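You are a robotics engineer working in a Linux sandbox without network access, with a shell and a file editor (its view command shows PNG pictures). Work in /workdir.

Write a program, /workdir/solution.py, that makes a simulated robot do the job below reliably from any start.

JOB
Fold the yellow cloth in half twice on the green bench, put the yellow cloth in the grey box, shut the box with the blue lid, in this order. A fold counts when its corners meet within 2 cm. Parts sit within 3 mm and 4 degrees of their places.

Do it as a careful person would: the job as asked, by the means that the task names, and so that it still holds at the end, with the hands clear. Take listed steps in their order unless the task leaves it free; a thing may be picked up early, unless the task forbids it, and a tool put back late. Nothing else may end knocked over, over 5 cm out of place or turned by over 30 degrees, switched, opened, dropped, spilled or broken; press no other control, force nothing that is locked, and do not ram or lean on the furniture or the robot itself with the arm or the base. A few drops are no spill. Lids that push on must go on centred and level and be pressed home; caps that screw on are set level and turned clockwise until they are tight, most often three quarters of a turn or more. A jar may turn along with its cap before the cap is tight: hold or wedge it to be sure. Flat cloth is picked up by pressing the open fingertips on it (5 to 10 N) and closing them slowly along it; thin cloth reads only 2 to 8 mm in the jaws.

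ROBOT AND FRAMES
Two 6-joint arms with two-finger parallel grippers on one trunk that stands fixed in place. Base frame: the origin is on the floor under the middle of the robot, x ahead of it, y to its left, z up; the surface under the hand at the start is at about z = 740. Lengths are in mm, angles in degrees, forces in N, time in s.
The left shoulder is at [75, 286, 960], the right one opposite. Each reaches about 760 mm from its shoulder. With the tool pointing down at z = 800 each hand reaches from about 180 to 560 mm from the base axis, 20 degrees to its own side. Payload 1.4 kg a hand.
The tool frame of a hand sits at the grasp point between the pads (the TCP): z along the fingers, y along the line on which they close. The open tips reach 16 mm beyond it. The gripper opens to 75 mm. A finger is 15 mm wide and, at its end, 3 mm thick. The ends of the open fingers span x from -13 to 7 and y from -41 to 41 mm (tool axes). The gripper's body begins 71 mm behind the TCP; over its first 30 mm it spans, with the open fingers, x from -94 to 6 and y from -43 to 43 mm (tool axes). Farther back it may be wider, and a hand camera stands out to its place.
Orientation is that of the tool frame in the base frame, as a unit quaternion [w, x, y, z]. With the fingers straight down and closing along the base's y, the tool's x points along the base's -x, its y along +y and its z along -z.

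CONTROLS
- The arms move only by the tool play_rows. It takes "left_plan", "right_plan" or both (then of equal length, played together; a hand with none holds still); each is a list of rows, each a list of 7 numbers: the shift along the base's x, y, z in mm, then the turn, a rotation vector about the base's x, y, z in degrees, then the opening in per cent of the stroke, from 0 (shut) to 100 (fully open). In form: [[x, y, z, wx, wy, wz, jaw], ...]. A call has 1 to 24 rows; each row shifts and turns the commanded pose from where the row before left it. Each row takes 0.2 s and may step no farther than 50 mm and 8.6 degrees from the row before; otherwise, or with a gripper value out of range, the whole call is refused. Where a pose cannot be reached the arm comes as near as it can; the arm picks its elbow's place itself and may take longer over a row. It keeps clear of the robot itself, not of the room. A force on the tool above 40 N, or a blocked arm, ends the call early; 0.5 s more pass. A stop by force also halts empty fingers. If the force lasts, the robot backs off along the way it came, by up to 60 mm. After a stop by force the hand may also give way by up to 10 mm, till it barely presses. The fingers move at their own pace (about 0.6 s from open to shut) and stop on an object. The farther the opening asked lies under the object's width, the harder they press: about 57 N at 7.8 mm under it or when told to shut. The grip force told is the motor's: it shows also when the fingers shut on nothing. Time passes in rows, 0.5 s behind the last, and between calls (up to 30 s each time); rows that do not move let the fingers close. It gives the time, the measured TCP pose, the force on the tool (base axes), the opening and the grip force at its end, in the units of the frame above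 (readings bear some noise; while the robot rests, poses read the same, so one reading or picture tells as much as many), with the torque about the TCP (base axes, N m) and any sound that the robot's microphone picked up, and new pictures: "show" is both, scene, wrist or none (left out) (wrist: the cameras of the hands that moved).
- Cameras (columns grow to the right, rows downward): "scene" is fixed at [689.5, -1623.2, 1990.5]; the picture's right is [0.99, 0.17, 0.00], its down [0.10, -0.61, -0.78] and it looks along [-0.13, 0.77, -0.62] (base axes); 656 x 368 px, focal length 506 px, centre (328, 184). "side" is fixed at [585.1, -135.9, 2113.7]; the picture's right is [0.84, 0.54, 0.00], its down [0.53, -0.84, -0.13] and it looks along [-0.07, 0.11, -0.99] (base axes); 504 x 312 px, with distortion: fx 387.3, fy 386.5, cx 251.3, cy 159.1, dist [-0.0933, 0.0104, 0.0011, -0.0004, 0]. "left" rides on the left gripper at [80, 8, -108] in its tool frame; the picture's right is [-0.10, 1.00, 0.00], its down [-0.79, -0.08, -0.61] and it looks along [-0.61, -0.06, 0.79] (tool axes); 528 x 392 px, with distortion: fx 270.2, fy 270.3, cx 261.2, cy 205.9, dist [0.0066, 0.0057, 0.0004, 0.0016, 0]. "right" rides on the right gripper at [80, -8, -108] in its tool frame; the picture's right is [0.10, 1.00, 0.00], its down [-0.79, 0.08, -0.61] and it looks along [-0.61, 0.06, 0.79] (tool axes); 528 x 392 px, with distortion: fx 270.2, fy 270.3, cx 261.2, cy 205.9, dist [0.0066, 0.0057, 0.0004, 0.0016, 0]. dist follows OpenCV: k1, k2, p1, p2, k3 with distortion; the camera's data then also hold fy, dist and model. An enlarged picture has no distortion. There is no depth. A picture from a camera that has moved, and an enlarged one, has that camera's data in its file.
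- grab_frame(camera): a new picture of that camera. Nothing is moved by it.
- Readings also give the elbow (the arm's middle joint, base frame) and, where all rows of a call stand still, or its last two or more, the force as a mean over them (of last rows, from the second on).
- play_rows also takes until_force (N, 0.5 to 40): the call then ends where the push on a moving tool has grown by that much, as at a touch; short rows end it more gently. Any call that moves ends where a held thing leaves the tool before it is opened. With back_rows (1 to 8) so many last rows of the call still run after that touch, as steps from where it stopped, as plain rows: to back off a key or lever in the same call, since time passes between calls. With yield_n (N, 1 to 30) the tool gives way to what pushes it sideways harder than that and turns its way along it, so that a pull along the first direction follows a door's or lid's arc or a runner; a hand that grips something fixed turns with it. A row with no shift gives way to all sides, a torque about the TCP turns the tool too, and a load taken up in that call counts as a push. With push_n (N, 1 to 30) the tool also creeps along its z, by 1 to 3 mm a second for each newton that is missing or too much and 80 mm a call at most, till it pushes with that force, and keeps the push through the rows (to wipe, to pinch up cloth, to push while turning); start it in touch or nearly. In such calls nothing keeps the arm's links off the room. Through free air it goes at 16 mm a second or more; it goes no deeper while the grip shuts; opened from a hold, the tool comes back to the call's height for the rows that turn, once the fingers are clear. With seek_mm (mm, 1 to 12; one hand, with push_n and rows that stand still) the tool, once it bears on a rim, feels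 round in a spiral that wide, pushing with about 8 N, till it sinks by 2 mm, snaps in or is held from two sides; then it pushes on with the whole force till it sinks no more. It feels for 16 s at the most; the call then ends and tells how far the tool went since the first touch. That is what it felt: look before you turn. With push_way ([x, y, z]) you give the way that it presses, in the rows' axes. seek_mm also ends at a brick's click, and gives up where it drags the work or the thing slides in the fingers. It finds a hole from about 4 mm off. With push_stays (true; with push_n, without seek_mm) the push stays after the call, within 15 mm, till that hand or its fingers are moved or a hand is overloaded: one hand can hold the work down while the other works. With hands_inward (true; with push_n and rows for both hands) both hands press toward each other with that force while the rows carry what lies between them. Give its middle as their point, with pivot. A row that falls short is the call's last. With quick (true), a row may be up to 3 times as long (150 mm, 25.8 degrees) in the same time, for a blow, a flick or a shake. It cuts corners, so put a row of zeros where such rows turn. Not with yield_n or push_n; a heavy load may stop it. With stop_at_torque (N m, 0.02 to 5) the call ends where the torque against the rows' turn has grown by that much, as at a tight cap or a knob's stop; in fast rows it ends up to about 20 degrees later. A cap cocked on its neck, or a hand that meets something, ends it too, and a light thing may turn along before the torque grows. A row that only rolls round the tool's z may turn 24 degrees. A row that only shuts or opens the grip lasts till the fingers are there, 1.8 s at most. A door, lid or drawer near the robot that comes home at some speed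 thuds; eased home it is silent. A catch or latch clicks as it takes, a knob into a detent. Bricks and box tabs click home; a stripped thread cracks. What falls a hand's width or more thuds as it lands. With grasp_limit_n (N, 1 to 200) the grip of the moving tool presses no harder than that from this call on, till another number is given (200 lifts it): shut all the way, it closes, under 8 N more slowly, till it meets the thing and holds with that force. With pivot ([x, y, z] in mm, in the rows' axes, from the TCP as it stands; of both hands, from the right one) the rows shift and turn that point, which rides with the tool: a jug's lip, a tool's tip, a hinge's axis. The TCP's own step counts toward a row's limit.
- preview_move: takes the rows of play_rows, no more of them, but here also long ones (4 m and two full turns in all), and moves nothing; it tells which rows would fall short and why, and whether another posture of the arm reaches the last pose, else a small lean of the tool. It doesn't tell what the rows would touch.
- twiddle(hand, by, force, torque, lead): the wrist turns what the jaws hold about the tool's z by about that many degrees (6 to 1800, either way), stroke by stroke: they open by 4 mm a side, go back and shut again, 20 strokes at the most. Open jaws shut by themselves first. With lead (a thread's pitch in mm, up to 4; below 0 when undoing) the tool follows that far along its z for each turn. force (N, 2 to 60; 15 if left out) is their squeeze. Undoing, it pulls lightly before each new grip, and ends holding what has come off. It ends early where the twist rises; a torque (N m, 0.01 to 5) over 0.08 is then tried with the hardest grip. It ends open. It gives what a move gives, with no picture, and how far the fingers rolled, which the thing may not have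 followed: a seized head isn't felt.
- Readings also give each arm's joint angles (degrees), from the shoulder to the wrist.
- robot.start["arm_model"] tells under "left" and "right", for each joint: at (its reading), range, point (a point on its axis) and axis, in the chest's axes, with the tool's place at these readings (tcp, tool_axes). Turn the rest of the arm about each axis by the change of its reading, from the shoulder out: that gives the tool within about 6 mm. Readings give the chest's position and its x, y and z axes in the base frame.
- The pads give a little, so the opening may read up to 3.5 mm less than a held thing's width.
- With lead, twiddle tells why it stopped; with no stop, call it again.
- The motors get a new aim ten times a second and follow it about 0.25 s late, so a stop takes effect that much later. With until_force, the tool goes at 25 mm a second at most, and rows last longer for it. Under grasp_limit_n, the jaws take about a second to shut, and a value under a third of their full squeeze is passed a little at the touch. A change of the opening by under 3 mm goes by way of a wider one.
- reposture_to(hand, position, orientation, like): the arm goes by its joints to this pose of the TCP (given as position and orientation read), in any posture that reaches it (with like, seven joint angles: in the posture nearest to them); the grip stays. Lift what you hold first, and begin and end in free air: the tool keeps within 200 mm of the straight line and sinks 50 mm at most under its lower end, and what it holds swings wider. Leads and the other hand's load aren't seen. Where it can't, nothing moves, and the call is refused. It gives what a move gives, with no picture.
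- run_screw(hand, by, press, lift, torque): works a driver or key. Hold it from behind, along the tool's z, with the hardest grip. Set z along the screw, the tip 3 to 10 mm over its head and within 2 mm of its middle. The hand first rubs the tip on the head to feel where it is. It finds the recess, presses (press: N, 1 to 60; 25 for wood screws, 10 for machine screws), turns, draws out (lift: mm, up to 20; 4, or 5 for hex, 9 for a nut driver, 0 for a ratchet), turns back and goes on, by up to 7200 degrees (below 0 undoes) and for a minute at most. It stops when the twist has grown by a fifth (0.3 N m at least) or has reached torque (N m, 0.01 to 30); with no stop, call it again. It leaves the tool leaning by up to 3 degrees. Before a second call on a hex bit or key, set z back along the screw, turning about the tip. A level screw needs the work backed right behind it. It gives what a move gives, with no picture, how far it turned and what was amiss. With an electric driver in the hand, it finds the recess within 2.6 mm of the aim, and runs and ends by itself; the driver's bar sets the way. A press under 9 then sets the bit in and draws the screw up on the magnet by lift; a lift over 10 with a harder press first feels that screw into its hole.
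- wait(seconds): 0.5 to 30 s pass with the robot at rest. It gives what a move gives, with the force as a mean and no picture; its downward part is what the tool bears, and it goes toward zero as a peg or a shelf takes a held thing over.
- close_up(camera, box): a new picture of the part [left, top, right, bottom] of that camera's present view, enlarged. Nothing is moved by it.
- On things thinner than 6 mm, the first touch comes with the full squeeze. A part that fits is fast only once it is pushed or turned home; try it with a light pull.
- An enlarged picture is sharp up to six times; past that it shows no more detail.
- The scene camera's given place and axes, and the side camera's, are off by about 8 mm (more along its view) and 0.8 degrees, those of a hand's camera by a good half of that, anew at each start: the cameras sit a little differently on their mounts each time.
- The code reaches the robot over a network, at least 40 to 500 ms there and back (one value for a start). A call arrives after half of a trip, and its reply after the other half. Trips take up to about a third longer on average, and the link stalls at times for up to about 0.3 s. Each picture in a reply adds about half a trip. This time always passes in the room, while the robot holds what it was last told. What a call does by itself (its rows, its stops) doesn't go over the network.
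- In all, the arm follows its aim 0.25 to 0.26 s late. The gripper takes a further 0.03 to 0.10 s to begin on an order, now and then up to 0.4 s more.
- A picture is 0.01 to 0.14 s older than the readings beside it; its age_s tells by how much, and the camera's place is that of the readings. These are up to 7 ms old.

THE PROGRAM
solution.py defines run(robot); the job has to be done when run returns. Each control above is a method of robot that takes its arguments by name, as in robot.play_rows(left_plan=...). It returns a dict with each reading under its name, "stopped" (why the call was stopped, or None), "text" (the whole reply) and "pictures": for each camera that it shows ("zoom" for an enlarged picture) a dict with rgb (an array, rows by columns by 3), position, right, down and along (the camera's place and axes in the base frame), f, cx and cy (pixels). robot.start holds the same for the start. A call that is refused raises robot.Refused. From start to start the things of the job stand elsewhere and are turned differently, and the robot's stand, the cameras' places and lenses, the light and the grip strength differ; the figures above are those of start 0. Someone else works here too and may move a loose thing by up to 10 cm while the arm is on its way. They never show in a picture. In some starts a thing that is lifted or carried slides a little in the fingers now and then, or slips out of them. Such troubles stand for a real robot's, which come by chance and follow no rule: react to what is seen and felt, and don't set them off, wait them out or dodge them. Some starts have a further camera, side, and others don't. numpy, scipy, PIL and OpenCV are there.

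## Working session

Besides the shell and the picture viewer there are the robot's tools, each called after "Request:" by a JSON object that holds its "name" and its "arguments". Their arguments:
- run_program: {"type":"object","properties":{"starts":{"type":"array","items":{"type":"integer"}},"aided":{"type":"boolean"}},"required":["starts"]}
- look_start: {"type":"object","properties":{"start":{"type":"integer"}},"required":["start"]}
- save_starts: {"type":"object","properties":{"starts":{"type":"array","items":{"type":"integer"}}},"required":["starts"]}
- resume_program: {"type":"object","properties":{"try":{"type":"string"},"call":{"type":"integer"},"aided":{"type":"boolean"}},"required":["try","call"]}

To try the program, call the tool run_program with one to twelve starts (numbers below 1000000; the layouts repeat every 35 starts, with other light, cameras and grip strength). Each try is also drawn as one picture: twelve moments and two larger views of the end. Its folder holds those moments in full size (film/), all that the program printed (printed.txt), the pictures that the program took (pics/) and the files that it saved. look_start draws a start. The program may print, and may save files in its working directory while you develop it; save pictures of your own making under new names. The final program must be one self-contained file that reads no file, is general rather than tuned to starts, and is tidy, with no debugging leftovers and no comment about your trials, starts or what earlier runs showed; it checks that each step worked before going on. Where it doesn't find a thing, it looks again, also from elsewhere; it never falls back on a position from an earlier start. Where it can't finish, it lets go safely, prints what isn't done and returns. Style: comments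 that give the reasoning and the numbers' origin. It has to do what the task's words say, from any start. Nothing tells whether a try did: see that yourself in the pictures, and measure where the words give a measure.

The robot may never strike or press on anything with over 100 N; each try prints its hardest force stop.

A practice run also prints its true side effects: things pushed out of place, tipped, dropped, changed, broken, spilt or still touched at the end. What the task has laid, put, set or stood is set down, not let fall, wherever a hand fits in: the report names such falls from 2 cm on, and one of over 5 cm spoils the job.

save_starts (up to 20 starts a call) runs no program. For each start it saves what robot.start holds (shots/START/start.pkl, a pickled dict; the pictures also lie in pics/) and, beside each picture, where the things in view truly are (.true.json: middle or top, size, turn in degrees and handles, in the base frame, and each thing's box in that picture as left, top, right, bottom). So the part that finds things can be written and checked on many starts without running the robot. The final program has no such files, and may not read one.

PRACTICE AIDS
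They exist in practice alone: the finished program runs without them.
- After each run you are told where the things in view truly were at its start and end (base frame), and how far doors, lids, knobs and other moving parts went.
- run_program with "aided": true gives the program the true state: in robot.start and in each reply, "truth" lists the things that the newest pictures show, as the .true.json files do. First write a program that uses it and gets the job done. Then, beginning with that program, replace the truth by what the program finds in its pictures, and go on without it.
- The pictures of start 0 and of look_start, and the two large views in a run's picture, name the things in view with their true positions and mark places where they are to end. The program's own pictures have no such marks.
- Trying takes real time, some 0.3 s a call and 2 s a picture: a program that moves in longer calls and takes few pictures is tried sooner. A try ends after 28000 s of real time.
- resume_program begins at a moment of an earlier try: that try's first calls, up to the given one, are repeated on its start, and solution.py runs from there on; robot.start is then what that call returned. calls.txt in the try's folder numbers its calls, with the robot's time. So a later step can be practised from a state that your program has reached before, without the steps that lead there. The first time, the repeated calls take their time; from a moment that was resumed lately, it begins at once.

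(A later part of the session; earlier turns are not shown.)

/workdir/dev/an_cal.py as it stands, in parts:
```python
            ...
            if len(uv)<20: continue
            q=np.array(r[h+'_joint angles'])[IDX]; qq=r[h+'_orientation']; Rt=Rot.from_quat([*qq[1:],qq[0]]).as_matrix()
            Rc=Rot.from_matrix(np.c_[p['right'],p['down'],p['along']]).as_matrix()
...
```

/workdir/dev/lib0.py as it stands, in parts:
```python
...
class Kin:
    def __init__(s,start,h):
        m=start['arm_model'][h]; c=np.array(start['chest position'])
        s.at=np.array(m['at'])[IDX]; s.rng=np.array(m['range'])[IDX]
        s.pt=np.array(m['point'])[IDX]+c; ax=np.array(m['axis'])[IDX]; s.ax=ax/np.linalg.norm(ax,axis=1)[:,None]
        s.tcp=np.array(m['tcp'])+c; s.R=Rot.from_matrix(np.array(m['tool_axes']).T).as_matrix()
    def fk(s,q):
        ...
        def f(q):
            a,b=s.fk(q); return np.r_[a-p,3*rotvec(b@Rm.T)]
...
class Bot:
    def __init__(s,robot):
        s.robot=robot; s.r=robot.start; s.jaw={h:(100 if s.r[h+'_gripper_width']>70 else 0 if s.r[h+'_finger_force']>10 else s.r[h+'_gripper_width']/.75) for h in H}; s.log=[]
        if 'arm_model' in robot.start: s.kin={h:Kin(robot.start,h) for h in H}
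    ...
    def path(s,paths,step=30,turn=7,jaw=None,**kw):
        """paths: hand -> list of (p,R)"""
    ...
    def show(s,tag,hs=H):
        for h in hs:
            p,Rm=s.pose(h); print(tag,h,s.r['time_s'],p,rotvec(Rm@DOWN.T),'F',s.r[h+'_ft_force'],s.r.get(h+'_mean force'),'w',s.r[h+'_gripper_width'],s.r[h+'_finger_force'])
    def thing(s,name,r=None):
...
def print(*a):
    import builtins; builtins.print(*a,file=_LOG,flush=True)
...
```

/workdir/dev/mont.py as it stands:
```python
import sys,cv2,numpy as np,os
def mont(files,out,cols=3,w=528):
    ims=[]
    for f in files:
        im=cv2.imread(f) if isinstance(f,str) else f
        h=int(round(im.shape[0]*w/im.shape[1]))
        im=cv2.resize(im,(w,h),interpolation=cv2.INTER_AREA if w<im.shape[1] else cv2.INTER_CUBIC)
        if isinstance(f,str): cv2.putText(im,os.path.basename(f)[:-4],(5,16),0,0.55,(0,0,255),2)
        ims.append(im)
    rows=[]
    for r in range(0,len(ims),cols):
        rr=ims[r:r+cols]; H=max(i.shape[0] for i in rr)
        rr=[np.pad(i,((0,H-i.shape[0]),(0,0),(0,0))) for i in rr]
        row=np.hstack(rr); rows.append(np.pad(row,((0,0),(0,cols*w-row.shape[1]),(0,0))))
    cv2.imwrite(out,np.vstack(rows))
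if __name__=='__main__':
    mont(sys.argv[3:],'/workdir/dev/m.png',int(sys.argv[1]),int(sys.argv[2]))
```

View /workdir/dev/m.png

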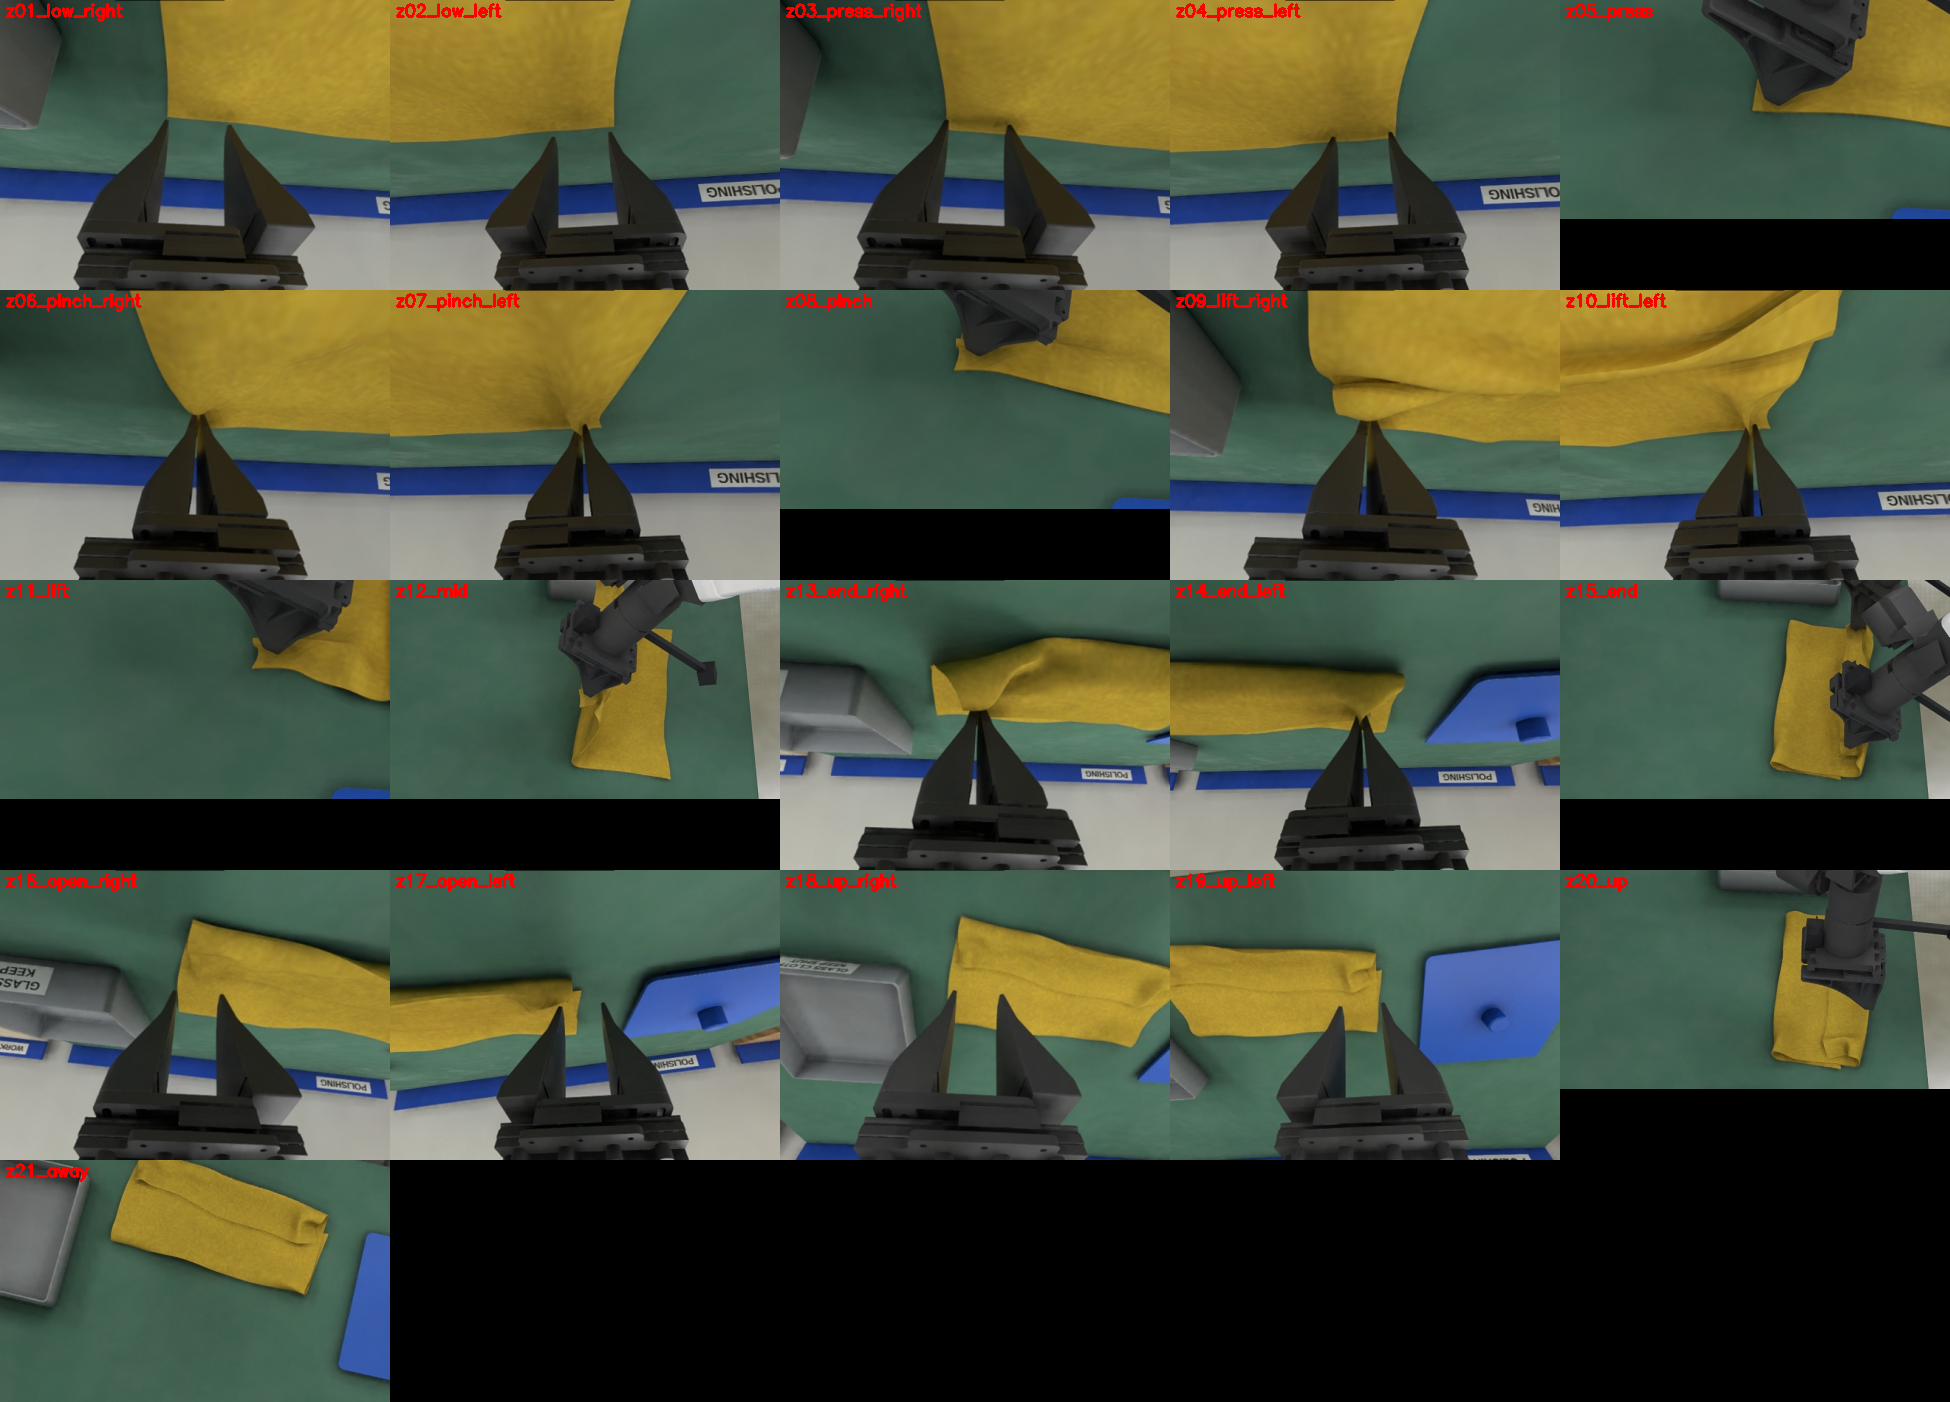

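```bash
cd /workdir; cat > dev/tips.py <<'E'
import sys; sys.path.insert(0,'/workdir/dev')
from an_cal import *
from builtins import print
import mont
out=[]
for d in ['runs/004_start1','runs/004_start12']:
    recs=pickle.load(open(d+'/recs.pkl','rb'))
    for h in H:
        ims=np.array([r['pictures'][h]['rgb'] for r in recs[:7]]).astype(np.float32)
        ch=(ims.max(-1)-ims.min(-1))
        m=np.sort(ch,0)[-3:].mean(0)
        out.append(cv2.cvtColor(np.clip(m[140:260,150:380]*2,0,255).astype(np.uint8),cv2.COLOR_GRAY2BGR))
        out.append(ims[3][140:260,150:380,::-1].astype(np.uint8))
mont.mont(out,'dev/m.png',4,460)
E
python3 dev/tips.py
```

```text
(no output)
```

View /workdir/dev/m.png

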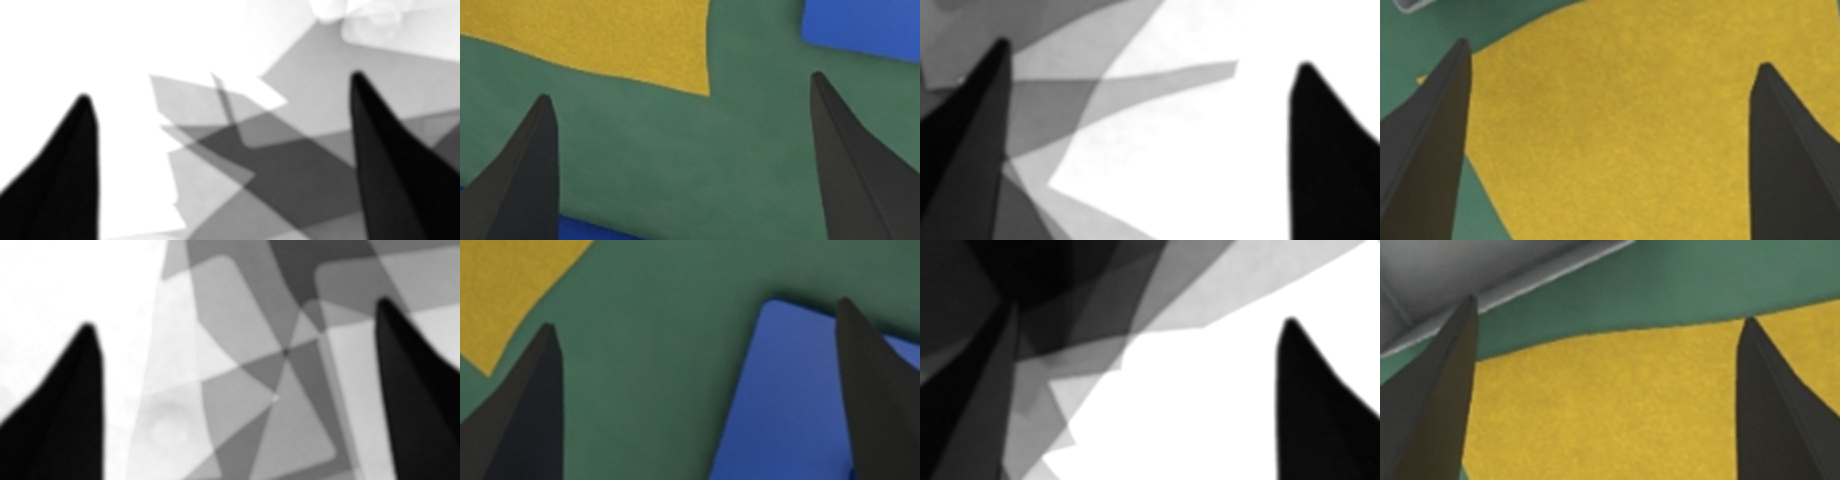

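```bash
cd /workdir; cat > dev/core.py <<'E'
import cv2
import numpy as np
from scipy import ndimage
from scipy.spatial.transform import Rotation

UP = np.array([0.0, 0.0, 1.0])
DOWN = np.diag([-1.0, 1.0, -1.0])
JOINTS = [0, 1, 3, 4, 5, 6]
STROKE = 75.0
TIP = np.array([4.0, 0.0, 16.0])
APEX = np.array([7.0, 38.5, 14.0])
STIFFNESS = np.array([80.0, 80.0, 80.0, 10.0, 10.0, 10.0])
EDGE_TERMS = 5


class Trouble(Exception):
    """A step did not work."""


def turn(degrees):
    return cv2.Rodrigues(np.radians(np.asarray(degrees, float)))[0]


def turn_vector(matrix):
    return np.degrees(Rotation.from_matrix(matrix).as_rotvec())


def unit(v):
    return np.asarray(v, float) / np.linalg.norm(v)


def heading(degrees):
    return np.array([np.cos(np.radians(degrees)), np.sin(np.radians(degrees)), 0.0])


def bearing(v):
    return np.degrees(np.arctan2(v[1], v[0]))


def wrap(degrees, period=360.0):
    return (degrees + period / 2) % period - period / 2


def hand_axes(yaw=0.0, tilt=0.0, lean=0.0):
    return turn([0, 0, yaw]) @ turn([lean, 0, 0]) @ turn([0, -tilt, 0]) @ DOWN


def fit(blocks, mean, sigma, scales, first=None):
    x = np.array(mean if first is None else first, float)
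    weight = 1.0 / np.asarray(sigma, float) ** 2
    for scale in scales:
        normal, slope = np.diag(weight), weight * (x - mean)
        for function, index in blocks:
            part = x[index]
            miss = function(part)
            if len(miss) == 0:
                continue
            jac = np.array([function(part + 1e-3 * e) - miss for e in np.eye(len(part))]).T / 1e-3
            trust = 1.0 / (1.0 + (miss / scale) ** 2)
            normal[np.ix_(index, index)] += jac.T @ (jac * trust[:, None])
            slope[index] += jac.T @ (trust * miss)
        x -= np.linalg.solve(normal, slope)
    return x


class Arm:
    def __init__(self, name, start):
        self.name = name
        self.side = 1 if name == "left" else -1
        model, chest = start["arm_model"][name], np.array(start["chest position"])
        self.zero = np.array(model["at"])[JOINTS]
        self.limits = np.array(model["range"])[JOINTS]
        self.points = np.array(model["point"])[JOINTS] + chest
        self.axes = np.array([unit(a) for a in np.array(model["axis"])[JOINTS]])
        self.tool = (np.array(model["tcp"]) + chest,
                     Rotation.from_matrix(np.array(model["tool_axes"]).T).as_matrix())
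        self.base = self.points[0]
        self.errors = np.zeros(15)
        self.read(start)
        self.command = self.chain(self.angles)[:2]
        self.jaw = self.width
        place, axes = camera_pose(start["pictures"][name])
        self.mount = (self.command[1].T @ (place - self.command[0]), self.command[1].T @ axes)

    def read(self, reply):
        self.angles = np.array(reply[self.name + "_joint angles"])[JOINTS]
        self.width = reply[self.name + "_gripper_width"]
        self.force = np.array(reply.get(self.name + "_mean force", reply[self.name + "_ft_force"]))

    def chain(self, angles):
        rot, shift, points, axes = np.eye(3), np.zeros(3), [], []
        for point, axis, angle in zip(self.points, self.axes, angles - self.zero):
            points.append(rot @ point + shift)
            axes.append(rot @ axis)
            rot = rot @ turn(axis * angle)
            shift = points[-1] - rot @ point
        return rot @ self.tool[0] + shift, rot @ self.tool[1], np.array(points), np.array(axes)

    def moments(self, angles):
        place, rot, points, axes = self.chain(angles)
        masses = [(2, points[2], 9.0), (3, points[3], 8.0), (6, place + rot @ [-40, 0, -120], 12.0)]
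        return np.array([sum(np.cross(at - points[j], -UP * newtons) @ axes[j] / 1000
                             for link, at, newtons in masses if link > j) for j in (1, 2, 3)])

    def slack(self, angles, errors=None, moments=None):
        errors = self.errors if errors is None else errors
        moments = self.moments(angles) if moments is None else moments
        return errors[:6] + np.r_[0, errors[6:9] * moments, 0, 0]

    def pose(self):
        return self.chain(self.angles + self.slack(self.angles))[:2]

    def tip(self):
        place, rot = self.pose()
        return place + rot @ TIP

    def lens(self, errors=None):
        errors = self.errors if errors is None else errors
        return self.mount[0] + self.mount[1] @ errors[9:12], self.mount[1] @ turn(errors[12:15])

    def camera(self, angles, errors=None, moments=None, play=0.0):
        place, rot = self.chain(angles + self.slack(angles, errors, moments) + play)[:2]
        offset, axes = self.lens(errors)
        return place + rot @ offset, rot @ axes

    def solve(self, place, rot, margin=0.0):
        swing = bearing(place - self.base)
        angles = np.array([swing * self.axes[0][2], 30.0, 100.0, 40.0, 90.0, 0.0])
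        roll = wrap(bearing(-rot[:, 0]) - swing) if abs(rot[2, 0]) < 0.9 else 0.0
        angles[5] = np.clip(roll * self.chain(angles)[3][5][2], -115, 115)
        low, high = self.limits[:, 0] + margin, self.limits[:, 1] - margin
        for _ in range(40):
            at, now, points, axes = self.chain(angles)
            miss = np.r_[place - at, 3 * turn_vector(rot @ now.T)]
            if np.linalg.norm(miss) < 0.05:
                return angles
            jac = np.c_[np.radians(np.cross(axes, at - points)), 3 * axes].T
            step = np.linalg.solve(jac.T @ jac + 0.01 * np.eye(6), jac.T @ miss)
            angles = np.clip(angles + step / max(1.0, np.abs(step).max() / 20), low, high)
        return None

    def reaches(self, tip, rot, margin=6.0):
        angles = self.solve(tip - rot @ TIP, rot, margin)
        return angles is not None and angles[2] > 30

    def order(self, tip, rot, push=None):
        angles = self.solve(tip - rot @ TIP, rot)
        if angles is None:
            raise Trouble(f"the {self.name} hand cannot reach {np.round(tip)}")
        points, axes = self.chain(angles)[2:]
        angles = angles - self.slack(angles)
        if push is not None:
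            angles = angles + np.degrees(np.cross(axes, tip - points) @ push / 1000 / STIFFNESS)
        return self.chain(angles)[:2]


def camera_pose(picture):
    axes = np.c_[picture["right"], picture["down"], picture["along"]]
    return np.array(picture["position"], float), Rotation.from_matrix(axes).as_matrix()


class View:
    def __init__(self, picture, arm=None):
        self.rgb = picture["rgb"]
        self.arm = arm
        self.angles = None if arm is None else arm.angles.copy()
        self.place, self.axes = camera_pose(picture) if arm is None else arm.camera(arm.angles)
        self.focal = picture["f"]
        self.matrix = np.array([[picture["f"], 0, picture["cx"] - 0.5],
                                [0, picture.get("fy", picture["f"]), picture["cy"] - 0.5], [0, 0, 1]])
        self.dist = np.array(picture.get("dist", np.zeros(5)), float)
        hsv = cv2.cvtColor(cv2.GaussianBlur(self.rgb, (0, 0), 0.7), cv2.COLOR_RGB2HSV).astype(int)
        hue, sat, val = 2 * hsv[..., 0], hsv[..., 1], hsv[..., 2]
        self.yellow = (hue > 32) & (hue < 70) & (sat > 145) & (val > 50)
        self.green = (hue > 100) & (hue < 190) & (sat > 45) & (val > 25)
        self.blue = (hue > 205) & (hue < 250) & (sat > 80) & (val > 40)

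    def rays(self, pixels):
        if len(pixels) == 0:
            return np.zeros((0, 3))
        flat = cv2.undistortPoints(np.array(pixels, float).reshape(-1, 1, 2), self.matrix, self.dist)
        return np.c_[flat.reshape(-1, 2), np.ones(len(pixels))]

    def on_level(self, pixels, z):
        rays = self.rays(pixels) @ self.axes.T
        return self.place + rays * ((z - self.place[2]) / np.minimum(rays[:, 2:], -1e-3))

    def pixels(self, points):
        local = (np.asarray(points, float).reshape(-1, 3) - self.place) @ self.axes
        flat = local[:, :2] / np.maximum(local[:, 2:], 1e-6)
        ahead = (local[:, 2] > 1) & (np.abs(flat).max(axis=1) < 1.5)
        x, y = np.where(ahead[:, None], flat, 0.0).T
        k1, k2, p1, p2, k3 = self.dist
        r2 = x * x + y * y
        radial = 1 + r2 * (k1 + r2 * (k2 + r2 * k3))
        bent = np.c_[x * radial + 2 * p1 * x * y + p2 * (r2 + 2 * x * x),
                     y * radial + p1 * (r2 + 2 * y * y) + 2 * p2 * x * y]
        return np.where(ahead[:, None], bent * np.diag(self.matrix)[:2] + self.matrix[:2, 2], -1e4)

    def at(self, image, pixels, order=0):
        pixels = np.asarray(pixels)
        return ndimage.map_coordinates(image, [pixels[..., 1], pixels[..., 0]], order=order)

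    def border(self, mask, outside, shade, every=5):
        """Sub-pixel points where the mask meets the outside mask."""
        labels, _ = ndimage.label(mask)
        mask = mask & (np.bincount(labels.ravel())[labels] > 300)
        contours = cv2.findContours(mask.astype(np.uint8), cv2.RETR_EXTERNAL, cv2.CHAIN_APPROX_NONE)[0]
        if not contours:
            return np.zeros((0, 2))
        pixels = np.vstack([c[::every, 0] for c in contours])
        pixels = pixels[((pixels > 6) & (pixels < np.array(mask.shape[::-1]) - 7)).all(axis=1)]
        slope = np.dstack(np.gradient(cv2.GaussianBlur(mask.astype(np.float32), (0, 0), 2))[::-1])
        out = -slope[pixels[:, 1], pixels[:, 0]]
        out /= np.linalg.norm(out, axis=1, keepdims=True) + 1e-9
        keep = self.at(outside, pixels + 5 * out) & self.at(outside, pixels + 3 * out)
        pixels, out = pixels[keep], out[keep]
        steps = np.arange(-4, 4.01, 0.25)
        profile = self.at(shade, pixels[:, None] + steps[:, None] * out[:, None], 1)
        high, low = profile[:, :4].mean(axis=1), profile[:, -4:].mean(axis=1)
        share = np.clip((profile - low[:, None]) / (high - low + 1e-6)[:, None], 0, 1)
        return pixels + out * (0.25 * share.sum(axis=1) - 4.125)[:, None]

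    def yellowness(self):
        return self.rgb.astype(np.float32) @ np.float32([1.0, 0.3, -0.8])

    def cloth_border(self, every=5):
        return self.border(self.yellow, self.green, self.yellowness(), every)


def finger_apexes(view):
    """Pixels of the two finger ends, each only where cloth lies behind it."""
    arm, found = view.arm, {}
    shade = view.yellowness()
    for sign in (1, -1):
        local = (APEX * [1, sign, 1] - arm.mount[0]) @ arm.mount[1]
        u, v = np.round(view.matrix @ local / local[2])[:2].astype(int)
        left, top = u - 40, v - 35
        patch, cloth = shade[top:v + 35, left:u + 40], view.yellow[top:v + 35, left:u + 40]
        if cloth.mean() < 0.3:
            continue
        bright, dark = np.median(patch[cloth]), np.percentile(patch, 2)
        fine = cv2.resize(patch, None, fx=4, fy=4, interpolation=cv2.INTER_LINEAR)
        labels, _ = ndimage.label(fine < (bright + dark) / 2)
        lowest = labels[-1][labels[-1] > 0]
        if len(lowest) == 0:
            continue
        rows, columns = np.nonzero(labels == np.bincount(lowest).argmax())
        end = rows < rows.min() + 8
        apex = np.array([left + (columns[end].mean() + 0.5) / 4 - 0.5, top + rows.min() / 4 - 0.5])
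        around = np.linspace(np.pi, 2 * np.pi, 9)
        if rows.min() > 8 and np.ptp(columns[end]) < 40 and view.at(
                view.yellow, apex + 6 * np.c_[np.cos(around), np.sin(around)]).all():
            found[sign] = apex
    return found


def outline_miss(points, corners, bows):
    nearest, miss, normals = np.full(len(points), 1e9), np.zeros(len(points)), np.zeros((len(points), 2))
    for k in range(4):
        edge = corners[(k + 1) % 4] - corners[k]
        length = np.linalg.norm(edge)
        normal = np.array([edge[1], -edge[0]]) / length
        along = (points - corners[k]) @ edge / length ** 2
        within = np.clip(along, 0, 1)
        off = (points - corners[k]) @ normal - np.sin(np.pi * np.outer(within, 1 + np.arange(EDGE_TERMS))) @ bows[k]
        distance = np.hypot(off, (along - within) * length)
        closer = distance < nearest
        nearest[closer], miss[closer], normals[closer] = distance[closer], off[closer], normal
    return miss, normals


SAG = np.array([0.0, 0.0, 0.0])
ERROR_MEAN = np.r_[np.zeros(6), SAG, np.zeros(6)]
ERROR_SIGMA = np.r_[1.5, 1.5, 1.5, 3, 3, 3, 0.2, 0.2, 0.5, 4, 4, 8, 0.5, 0.5, 0.5]
PLAY = np.array([0.2, 0.15, 0.15, 0.25, 0.25, 0.3])


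def calibrate(arms, views, corners, bench, bench_sigma=3.0):
    shape = 9 + 4 * EDGE_TERMS
    mean = [np.r_[corners[:, :2].ravel(), bench, np.zeros(4 * EDGE_TERMS)]]
    sigma = [np.r_[np.full(8, 50.0), bench_sigma, np.tile(10.0 / (1 + np.arange(EDGE_TERMS)), 4)]]
    own, blocks, edges = {}, [], []
    for arm in arms:
        own[arm] = sum(map(len, mean)) + np.arange(15)
        mean.append(ERROR_MEAN)
        sigma.append(ERROR_SIGMA)

    def edge_block(view, rays, moments):
        def miss(x):
            place, axes = view.arm.camera(view.angles, x[shape:-6], moments, x[-6:])
            ways = rays @ axes.T
            depth = (x[8] + 1.5 - place[2]) / np.minimum(ways[:, 2], -0.05)
            off, normals = outline_miss(place[:2] + ways[:, :2] * depth[:, None],
                                        x[:8].reshape(4, 2), x[9:shape].reshape(4, -1))
            slant = np.abs(ways[:, 2]) / np.hypot(ways[:, 2], (ways[:, :2] * normals).sum(axis=1))
            return off * slant * view.focal / depth / 0.7
        return miss

    def apex_block(view, sign, ray):
        def miss(x):
            offset, axes = view.arm.lens(x)
            local = (APEX * [1, sign, 1] - offset) @ axes
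            return (local[:2] / local[2] - ray[:2]) * view.focal / 0.7
        return miss

    for view in views:
        play = sum(map(len, mean)) + np.arange(6)
        mean.append(np.zeros(6))
        sigma.append(PLAY)
        pixels = view.cloth_border()
        near = np.linalg.norm(view.on_level(pixels, bench) - corners.mean(axis=0), axis=1) < 300
        edges.append((edge_block(view, view.rays(pixels[near]), view.arm.moments(view.angles)),
                      np.r_[np.arange(shape), own[view.arm], play]))
        blocks += [(apex_block(view, sign, view.rays([pixel])[0]), own[view.arm])
                   for sign, pixel in finger_apexes(view).items()]
    x = fit(edges + blocks, np.concatenate(mean), np.concatenate(sigma), [60, 40, 25, 15, 10, 6, 4, 3, 2, 2, 2, 2])
    return x, own, edges, blocks
E
cat > dev/t_cal.py <<'E'
import sys,pickle,time; sys.path.insert(0,'/workdir/dev')
from core import *
import core
np.set_printoptions(precision=2,suppress=True,linewidth=200)
A=[]
for i in range(35):
    s=pickle.load(open(f'shots/{i}/start.pkl','rb'))
    for h in ['left','right']:
        a=Arm(h,s); v=View(s['pictures'][h],a)
        dark=~(v.green|v.yellow|v.blue)
        for sg,p in finger_apexes(v).items():
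            local=(APEX*[1,sg,1]-a.mount[0])@a.mount[1]; r=v.rays([p])[0]
            A.append([a.side,sg,*((r[:2]-local[:2]/local[2])*270)])
A=np.array(A)
for s in (1,-1):
    for sg in (1,-1):
        m=(A[:,0]==s)&(A[:,1]==sg); print(s,sg,m.sum(),A[m,2:].mean(0) if m.any() else '',A[m,2:].std(0) if m.any() else '')
for d in ['runs/004_start1','runs/004_start12']:
    recs=pickle.load(open(d+'/recs.pkl','rb')); st=recs[0]
    C0=np.array([t for t in st['truth'] if t['name']=='yellow cloth'][0]['corners'])
    arms=[Arm(h,st) for h in ['left','right']]; views=[]
    for r in recs:
        for a in arms:
            a.read(r); views.append(View(r['pictures'][a.name],a))
    for a in arms:
        M=[]
        for r in recs:
            a.read(r); p,R_=a.pose(); M.append(R_.T@(r['pictures'][a.name]['position']-p))
        print('mount',M[0],np.mean(M[1:],0),np.std(M[1:],0))
    t=time.time()
    x,own,edges,bl=calibrate(arms,views,C0+[10,10,0],740)
    print(time.time()-t,'corners',(x[:8].reshape(4,2)-C0[:,:2]).ravel(),'bench',x[8])
    for a in arms: print(x[own[a]])
    print('edge',np.array([np.median(np.abs(f(x[i])))*.7 for f,i in edges if len(f(x[i]))]).max(),'apex',len(bl),np.abs([f(x[i])*.7 for f,i in bl]).max())
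    P=np.array([x[i[-6:]] for f,i in edges]); print('play',P[0::2].std(0),P[1::2].std(0))
E
python3 dev/t_cal.py
```

```text
1 1 0  
1 -1 9 [-0.88  0.8 ] [5.3  4.54]
-1 1 33 [-1.    0.21] [6.32 5.  ]
-1 -1 0  
mount [  77.9     7.21 -106.8 ] [  78.14    7.95 -106.88] [0.22 0.35 0.28]
mount [  79.75   -7.33 -107.99] [  79.7    -7.48 -107.64] [0.27 0.23 0.18]
30.36626172065735 corners [12.46  8.39  7.57  8.9   6.02  3.19 10.66  2.72] bench 739.8386981473931
[ -1.23  -0.72   0.1   -0.93  -1.03  -0.17   0.03   0.09   0.31   1.29  -3.07 -11.67   0.28  -0.25  -0.07]
[ 1.09 -0.73 -0.28 -2.63  1.02 -0.49  0.06  0.    0.42 -3.35  1.79  4.63 -0.74 -0.18  0.25]
edge 0.11991172538176742 apex 29 0.24563797512917837
play [0.08 0.03 0.03 0.06 0.12 0.07] [0.08 0.03 0.03 0.07 0.16 0.09]
mount [  78.68    7.97 -108.66] [  78.96    8.28 -108.27] [0.24 0.58 0.19]
mount [  79.41   -7.21 -107.67] [  79.33   -7.43 -107.72] [0.34 0.4  0.26]
30.02932357788086 corners [-6.85 -8.01 -4.1  -6.76 -5.26 -3.63 -8.71 -4.14] bench 741.0441578387259
[ 0.47 -0.46 -0.32  0.86 -0.49 -0.79  0.04  0.07  0.49 -3.5  -0.89  1.56  0.55 -0.17  0.14]
[-0.42 -0.46 -0.09  2.14  1.37 -0.43  0.02  0.06  0.57 -1.78  0.48 -7.08 -0.1  -0.38  0.12]
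edge 0.10217858205724976 apex 30 0.2767767744156282
play [0.1  0.04 0.03 0.08 0.15 0.09] [0.09 0.05 0.03 0.07 0.14 0.08]
```

```bash
cd /workdir; python3 - <<'E'
s=open('dev/core.py').read()
s=s.replace("self.errors = np.zeros(15)","self.errors = ERROR_MEAN.copy()")
s=s.replace("""        return self.chain(self.angles + self.slack(self.angles))[:2]""","""        place, rot = self.chain(self.angles + self.slack(self.angles))[:2]
        return place + self.errors[15:], rot""")
s=s.replace("""        place, rot = self.chain(angles + self.slack(angles, errors, moments) + play)[:2]
        offset, axes = self.lens(errors)
        return place + rot @ offset, rot @ axes""","""        errors = self.errors if errors is None else errors
        place, rot = self.chain(angles + self.slack(angles, errors, moments) + play)[:2]
        offset, axes = self.lens(errors)
        return place + errors[15:] + rot @ offset, rot @ axes""")
s=s.replace("""        swing = bearing(place - self.base)
""","""        place = place - self.errors[15:]
        swing = bearing(place - self.base)
""")
s=s.replace("SAG = np.array([0.0, 0.0, 0.0])","SAG = np.array([0.04, 0.06, 0.45])")
s=s.replace("SAG, np.zeros(6)]","SAG, np.zeros(9)]").replace("0.2, 0.2, 0.5, 4, 4, 8, 0.5, 0.5, 0.5]","0.03, 0.04, 0.2, 4, 4, 8, 0.5, 0.5, 0.5, 8, 8, 8]").replace("np.arange(15)","np.arange(len(ERROR_MEAN))")
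s=s.replace("""        def miss(x):
            place, axes = view.arm.camera(view.angles, x[shape:-6], moments, x[-6:])
""","""        cameras = {}

        def miss(x):
            key = x[shape:].tobytes()
            if key not in cameras:
                cameras[key] = view.arm.camera(view.angles, x[shape:-6], moments, x[-6:])
            place, axes = cameras[key]
""")
open('dev/core.py','w').write(s)
s=open('dev/t_cal.py').read()
s=s.replace("range(35)","range(1)").replace("x,own,edges,bl=calibrate(arms,views,C0+[10,10,0],740)","x,own,edges,bl=calibrate(arms,views,C0+[10,10,0],740,0.1)\n    print('chi',sum(np.sum(np.log1p((f(x[i])/2)**2)*4) for f,i in edges),sum(np.sum((x[i[-6:]]/PLAY)**2) for f,i in edges))")
s+="""    for a in arms:
        a.errors=x[own[a]]; D=[]
        for r in recs:
            a.read(r); D.append(a.pose()[0]-r[a.name+'_position'])
        print('tcp err',np.mean(D,0),np.std(D,0))
"""
open('dev/t_cal.py','w').write(s)
E
python3 dev/t_cal.py | grep -v mount | tail -n +5; sed -i 's/0.5, 8, 8, 8\]/0.5, .01, .01, .01]/' dev/core.py;  python3 dev/t_cal.py | grep -E "chi|tcp|corn";  sed -i 's/0.5, .01, .01, .01\]/0.5, 8, 8, 8]/' dev/core.py
```

```text
chi 377.1672279733119 32.524738405089714
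24.121187925338745 corners [3.33 4.29 7.82 4.37 7.   1.39 9.02 1.05] bench 739.9999478823073
[ -0.77  -0.85   0.13  -0.77  -1.01  -0.19   0.04   0.06   0.45   1.41  -3.1  -11.83   0.27  -0.27  -0.07   2.99   0.11  -0.88]
[ 0.55 -0.63 -0.4  -2.83  1.01 -0.56  0.05  0.06  0.46 -3.29  1.78  4.66 -0.74 -0.2   0.26 -2.48  0.99  1.22]
edge 0.1343262546760611 apex 29 0.237362845323149
play [0.08 0.03 0.03 0.05 0.12 0.07] [0.08 0.04 0.03 0.07 0.16 0.09]
tcp err [4.81 1.57 0.44] [0.86 0.77 0.79]
tcp err [9.26 3.24 3.79] [1.05 3.07 2.27]
chi 115.25484482511125 38.32547761722392
23.375673055648804 corners [-5.95 -4.45 -4.82 -3.75 -5.78 -2.4  -7.5  -2.35] bench 740.0004301728529
[ 0.09 -0.48 -0.15  0.77 -0.45 -0.86  0.04  0.06  0.51 -3.54 -0.93  1.57  0.54 -0.16  0.14 -1.16 -1.08 -0.94]
[-0.28 -0.89  0.24  2.06  1.4  -0.58  0.04  0.06  0.58 -1.9   0.51 -7.05 -0.09 -0.34  0.13  2.8   2.44 -1.81]
edge 0.09693416273030236 apex 30 0.2703680140892943
play [0.1  0.04 0.03 0.07 0.15 0.1 ] [0.09 0.04 0.04 0.07 0.13 0.08]
tcp err [-5.22 -1.44 -0.4 ] [0.78 1.39 0.76]
tcp err [-6.34 -6.44 -0.69] [1.65 2.02 1.94]
chi 1622.763948648156 33.19864152936405
23.86516761779785 corners [13.88  8.61 71.58 68.55  6.08  3.92 10.79  2.83] bench 740.0010765431429
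tcp err [2.88 4.15 0.6 ] [1.19 1.27 0.81]
tcp err [11.2   5.43  3.57] [1.52 3.13 2.23]
chi 118.17952031739473 40.395025719246085
22.952858686447144 corners [-6.82 -8.29 -4.01 -6.99 -5.21 -3.78 -8.74 -4.35] bench 740.009994327893
tcp err [-4.34 -2.52  0.19] [1.09 1.32 0.73]
tcp err [-7.89 -9.4   0.1 ] [1.72 1.77 1.86]
```

```bash
cd /workdir; python3 - <<'E'
s=open('dev/core.py').read()
s=s.replace("0.5, 0.5, 0.5, 8, 8, 8]","0.5, 0.5, 0.5, 15, 15, 15]")
s=s.replace("distance[closer], off[closer], normal","distance[closer], np.copysign(distance, off)[closer], normal")
s=s.replace("""    for view in views:
        play =""","""    def square(x):
        sides = np.linalg.norm(x.reshape(4, 2) - np.roll(x.reshape(4, 2), 1, axis=0), axis=1)
        return np.r_[(sides - sides.mean()) / 4, (np.linalg.norm(x[:2] - x[4:6]) - np.linalg.norm(x[2:4] - x[6:])) / 10]

    def anchor_block(arm):
        angles = np.mean([view.angles for view in views if view.arm is arm], axis=0)
        read, moments = arm.chain(angles)[0], arm.moments(angles)
        return lambda x: (arm.chain(angles + arm.slack(angles, x, moments))[0] + x[15:] - read) / 4

    blocks += [(square, np.arange(8))] + [(anchor_block(arm), own[arm]) for arm in arms]
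    for view in views:
        play =""")
s=s[:s.index("    return x, own, edges, blocks")]
s+='''    for arm in arms:
        arm.errors = x[own[arm]]
    misses = [np.percentile(np.abs(f(x[i])), 75) * 0.7 if len(f(x[i])) else 0.0 for f, i in edges]
    play = np.abs([x[i[-6:]] / PLAY for _, i in edges]).max()
    return np.c_[x[:8].reshape(4, 2), np.full(4, x[8])], x[8], x[9:shape].reshape(4, -1), misses, play, len(blocks) - 3


class Rig:
    def __init__(self, robot):
        self.robot = robot
        self.left, self.right = self.arms = [Arm(name, robot.start) for name in ("left", "right")]
        self.bench = 740.0
        self.reply = robot.start

    def play(self, commands, jaws=None, **options):
        """commands: arm -> list of commanded poses, one for each row."""
        count = len(next(iter(commands.values())))
        for first in range(0, count, 24):
            plans = {}
            for arm, poses in commands.items():
                rows = []
                for k in range(first, min(first + 24, count)):
                    arm.jaw = arm.jaw if jaws is None else jaws[k]
                    step = np.r_[poses[k][0] - arm.command[0], turn_vector(poses[k][1] @ arm.command[1].T)]
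                    rows.append([*np.round(step, 4).tolist(), float(np.clip(100 * arm.jaw / STROKE, 0, 100))])
                    arm.command = poses[k]
                plans[arm.name + "_plan"] = rows
            self.reply = self.robot.play_rows(**plans, **options)
            for arm in self.arms:
                arm.read(self.reply)
            if self.reply["stopped"]:
                print("stopped", self.reply["stopped"])
                for arm in commands:
                    arm.command = arm.chain(arm.angles)[:2]
                return False
        return True

    def follow(self, tracks, speed, jaw=None, **options):
        """tracks: arm -> commanded poses to pass through; speed in mm/s."""
        tracks = {arm: [arm.command] + list(track) for arm, track in tracks.items()}
        cost = np.max([[max(np.linalg.norm(b[0] - a[0]) / (0.2 * speed),
                            np.linalg.norm(turn_vector(b[1] @ a[1].T)) / min(8.0, 0.1 * speed), 1e-6)
                        for a, b in zip(track, track[1:])] for track in tracks.values()], axis=0)
        marks = np.r_[0, np.cumsum(cost)]
        pace = np.ones(int(np.ceil(marks[-1])) + 1)
        pace[0] = pace[-1] = 0.5
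        where = np.interp(np.cumsum(pace) / pace.sum() * marks[-1], marks, np.arange(len(marks)))
        commands = {arm: [between(track[min(int(w), len(cost) - 1)], track[min(int(w) + 1, len(cost))],
                                  w - min(int(w), len(cost) - 1)) for w in where]
                    for arm, track in tracks.items()}
        return self.play(commands, None if jaw is None else [jaw] * len(where), **options)

    def move(self, paths, speed=100.0, push=None, **options):
        """paths: arm -> (tip, axes) or a list of them."""
        paths = {arm: path if isinstance(path, list) else [path] for arm, path in paths.items()}
        return self.follow({arm: [arm.order(*pose, push) for pose in path] for arm, path in paths.items()}, speed, **options)

    def travel(self, goals, speed=220.0, **options):
        tracks = {}
        for arm, (tip, rot) in goals.items():
            goal = arm.solve(tip - rot @ TIP, rot)
            if goal is None:
                raise Trouble(f"the {arm.name} hand cannot reach {np.round(tip)}")
            goal = goal - arm.slack(goal)
            tracks[arm] = [arm.chain(arm.angles + t * (goal - arm.angles))[:2] for t in np.linspace(0, 1, 9)[1:]]
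        return self.follow(tracks, speed, **options)

    def hold(self, arms, jaws, **options):
        return self.play({arm: [arm.command] * len(jaws) for arm in arms}, jaws, **options)

    def look(self, arm):
        return View(self.robot.grab_frame(camera=arm.name)["pictures"][arm.name], arm)


def between(a, b, t):
    return a[0] + t * (b[0] - a[0]), turn(t * turn_vector(b[1] @ a[1].T)) @ a[1]


def viewpoint(arm, target, distance, yaw, tilt=0.0, lean=0.0, ahead=22.0):
    """A pose from which the hand camera sees the target, `ahead` degrees off the tool's z."""
    for extra in range(0, 45, 5):
        rot = turn(np.cross(heading(bearing(target - arm.base)), UP) * extra) @ hand_axes(yaw, tilt, lean)
        sight = rot @ [-np.sin(np.radians(ahead)), 0, np.cos(np.radians(ahead))]
        tip = target - distance * sight + rot @ (TIP - arm.mount[0])
        if arm.reaches(tip, rot):
            return tip, rot
    return None


def find_cloth(views, bench):
    """Rough corners, anticlockwise, from a vote of all views on a 5 mm grid over the bench."""
    grid = np.stack(np.meshgrid(np.arange(150, 900, 5.0), np.arange(-600, 600, 5.0), [bench], indexing="ij"), -1)
    votes = 0
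    for view in views:
        pixels = view.pixels(grid)
        votes = votes + view.at(view.yellow, pixels).astype(int) - view.at(view.green, pixels)
    labels, count = ndimage.label(ndimage.binary_opening(votes.reshape(grid.shape[:2]) > 0, iterations=2))
    if count == 0:
        return None
    cells = grid[labels == 1 + np.bincount(labels.ravel())[1:].argmax()][:, 0, :2]
    corners = cv2.boxPoints(cv2.minAreaRect(cells.astype(np.float32))).astype(float)
    corners = corners[np.argsort([bearing(c) for c in corners - corners.mean(axis=0)])]
    return np.c_[corners, np.full(4, bench)]


# (forward, outward, distance, yaw, tilt, lean, ahead)
CALIBRATION_VIEWS = [(0, 120, 380, -10, 0, 0, 18), (0, 60, 330, -95, 0, 0, 20), (60, 130, 260, 45, -10, 0, 15),
                     (40, 90, 230, -25, 20, 0, 31), (-90, 130, 260, -50, -15, 0, 15)]


def survey(rig):
    views = [View(picture) for picture in rig.robot.start["pictures"].values()]
    middle = find_cloth(views, rig.bench).mean(axis=0)
    seen = []
    for forward, outward, distance, yaw, tilt, lean, ahead in CALIBRATION_VIEWS:
        goals = {arm: viewpoint(arm, middle + [forward, arm.side * outward, 0], distance, arm.side * yaw, tilt, arm.side * lean, ahead)
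                 for arm in rig.arms}
        goals = {arm: goal for arm, goal in goals.items() if goal is not None}
        rig.travel(goals, jaw=STROKE)
        seen += [rig.look(arm) for arm in goals]
    out = calibrate(rig.arms, seen, find_cloth(views + seen, rig.bench), rig.bench)
    rig.bench = out[1]
    return out
'''
open('dev/core.py','w').write(s)
E
cat > dev/dbg.py <<'E'

import pickle, builtins, time
np.set_printoptions(precision=1,suppress=True,linewidth=200)
_LOG=open('log.txt','w'); _N=[0]
def print(*a): builtins.print(*a,file=_LOG,flush=True)
def thing(r,name):
    for t in r.get('truth',[]):
        if t['name']==name: return t
def zoom(rig,cam,P,mm,tag=''):
    p=rig.robot.start['pictures'][cam] if not hasattr(rig,'fixed') else rig.fixed[cam]
    c=View(p).pixels(P)[0]; r=mm*p['f']/np.linalg.norm(np.array(P)-p['position']); h,w=p['rgb'].shape[:2]
    rr=rig.robot.close_up(camera=cam,box=[int(max(0,c[0]-r)),int(max(0,c[1]-r*.6)),int(min(w,c[0]+r)),int(min(h,c[1]+r*.6))])
    keep(rr['pictures']['zoom']['rgb'],tag)
    t=thing(rr,'yellow cloth')
    if t: print(tag,'cloth',t.get('corners'),t.get('top_z'))
    return rr
def keep(rgb,tag):
    _N[0]+=1; cv2.imwrite(f'z{_N[0]:02d}_{tag}.png',rgb[...,::-1])
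def snap(rig,arm,tag):
    v=rig.look(arm); keep(v.rgb,tag+'_'+arm.name[0]); return v
def show(rig,tag,arms=None,goal=None):
    for a in arms or rig.arms:
        g=''
        if goal: 
            G=goal[a][-1] if isinstance(goal[a],list) else goal[a]
            g=('err',a.tip()-G[0],turn_vector(a.pose()[1]@G[1].T))
        print(tag,a.name[0],rig.reply['time_s'],a.tip(),*g,'F',a.force,'w',a.width)
def dump(rig,name,**kw):
    pickle.dump(dict(arms=rig.arms,bench=rig.bench,**kw),open(name,'wb'))
E
cat > dev/e2.py <<'E'
def pinch(rig,G,w=30,force=7,tag='pinch'):
    up=lambda dz:{a:(g[0]+dz*UP,g[1]) for a,g in G.items()}
    rig.travel(up(70),jaw=w)
    rig.move(up(8),60); show(rig,'low',list(G),up(8))
    rig.move(up(0),20); show(rig,'touch',list(G),G)
    rig.move(up(0),40,push=-force*UP); rig.hold(list(G),[w]*3); show(rig,'press',list(G),G)
    for a in G: snap(rig,a,'press')
    rig.hold(list(G),list(np.linspace(w,0,9)[1:])+[0,0]); show(rig,'shut',list(G),G)
    for a in G: snap(rig,a,'shut')
    rig.move(up(0),60); show(rig,'relax',list(G),G)
def lay(rig,G,L,way,end,tag,gap=6):
    """G: poses at the pinch, L hanging length, way: direction of travel, end: shift of the final pinch places"""
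    c=np.mean([g[0] for g in G.values()],0)
    at=lambda d,z:{a:(g[0]+end+d*way+z*UP,g[1]) for a,g in G.items()}
    rig.move({a:[(g[0]+z*UP,g[1]) for z in (40,80,L+5)] for a,g in G.items()},70); show(rig,'lift',list(G)); zoom(rig,'scene',c+[0,0,60],260,tag+'lift')
    rig.move(at(-L-25,L+5),70); zoom(rig,'scene',c+end-L*way+[0,0,60],260,tag+'start')
    P=[at(-L+10,L-20),at(-L*.45,L*.45),at(0,gap)]
    rig.move({a:[p[a] for p in P] for a in G},60); show(rig,'laid',list(G),P[-1]); zoom(rig,'scene',c+end-L/2*way,260,tag+'laid')
    rig.hold(list(G),[5,10,16,16])
    for a in G: snap(rig,a,'open')
    rig.move(at(10,100),70)
    for a in G: snap(rig,a,'up')
def park(rig):
    rig.travel({a:(np.array([300,a.side*330,950.]),hand_axes()) for a in rig.arms})
def run(robot):
    rig=Rig(robot); L,R=rig.arms
    t=time.time(); C,bench,bows,miss,play,nap=survey(rig); print(time.time()-t)
    T=np.array(thing(robot.start,'yellow cloth')['corners']); print(C,T,bench,np.round(miss,2).tolist(),play,nap)
    for a in rig.arms: print(np.round(a.errors,2).tolist())
    c=C.mean(0)
    ml,mr=(C[2]+C[3])/2,(C[0]+C[1])/2; u=unit(ml-mr); yaw=bearing(u)-90; fw=heading(yaw)
    G={L:(ml-22*u+UP,hand_axes(yaw-90,15)),R:(mr+22*u+UP,hand_axes(yaw+90,15))}
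    pinch(rig,G)
    lay(rig,G,142,fw,np.array([0,30,0.]),'f1')
    park(rig); zoom(rig,'side',c,260,'f1')
    dump(rig,'rig.pkl',C=C)
    m=c+[0,30,0]-72*fw
    G={R:(m+3*UP,hand_axes(yaw,10))}
    pinch(rig,G,36)
    lay(rig,G,138,-u,-60*u,'f2')
    park(rig); zoom(rig,'side',m,200,'f2'); zoom(rig,'scene',m,200,'f2')
E
cat > dev/mk.sh <<'E'
cd /workdir; cat dev/core.py dev/dbg.py "$@" > solution.py; python3 -m py_compile solution.py; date
E
cat > dev/res.sh <<'E'
cd /workdir; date; d=$(ls -dt runs/*_start$1 | head -1); cat $d/log.txt; python3 dev/mont.py ${2:-6} ${3:-320} $d/z*.png
E
bash dev/mk.sh dev/e2.py
```

```text
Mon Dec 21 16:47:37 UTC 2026
```

Request:
{"name": "run_program", "arguments": {"starts": [1], "aided": true}}

```text
start 1: the program crashed; ended at 65 s after 40 calls; force stops 0; side effects: none; picture: runs/006_start1/film.png
truly, at the start (base frame, mm): yellow cloth middle [479.0, -72.0, 741.0]; green bench top [599.0, -50.0, 740.0], turned -90.0 degrees; box top [450.0, -370.0, 744.0], turned -90.0 degrees; blue lid middle [436.0, 246.0, 758.0], turned 1.0 degrees; grey box middle [450.0, -370.0, 762.0], turned -90.0 degrees
truly, at the end (base frame, mm): yellow cloth middle [491.0, -75.0, 742.0]; green bench top [599.0, -50.0, 740.0], turned -90.0 degrees; box top [450.0, -370.0, 744.0], turned -90.0 degrees; blue lid middle [436.0, 246.0, 758.0], turned 1.0 degrees; grey box middle [450.0, -370.0, 762.0], turned -90.0 degrees
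Traceback (most recent call last):
  File "solution.py", line 523, in run
    dump(rig,'rig.pkl',C=C)
    ~~~~^^^^^^^^^^^^^^^^^^^
  File "solution.py", line 487, in dump
    pickle.dump(dict(arms=rig.arms,bench=rig.bench,**kw),open(name,'wb'))
    ~~~~~~~~~~~^^^^^^^^^^^^^^^^^^^^^^^^^^^^^^^^^^^^^^^^^^^^^^^^^^^^^^^^^^
_pickle.PicklingError: Can't pickle <class '<run_path>.Arm'>: import of module '<run_path>' failed
```

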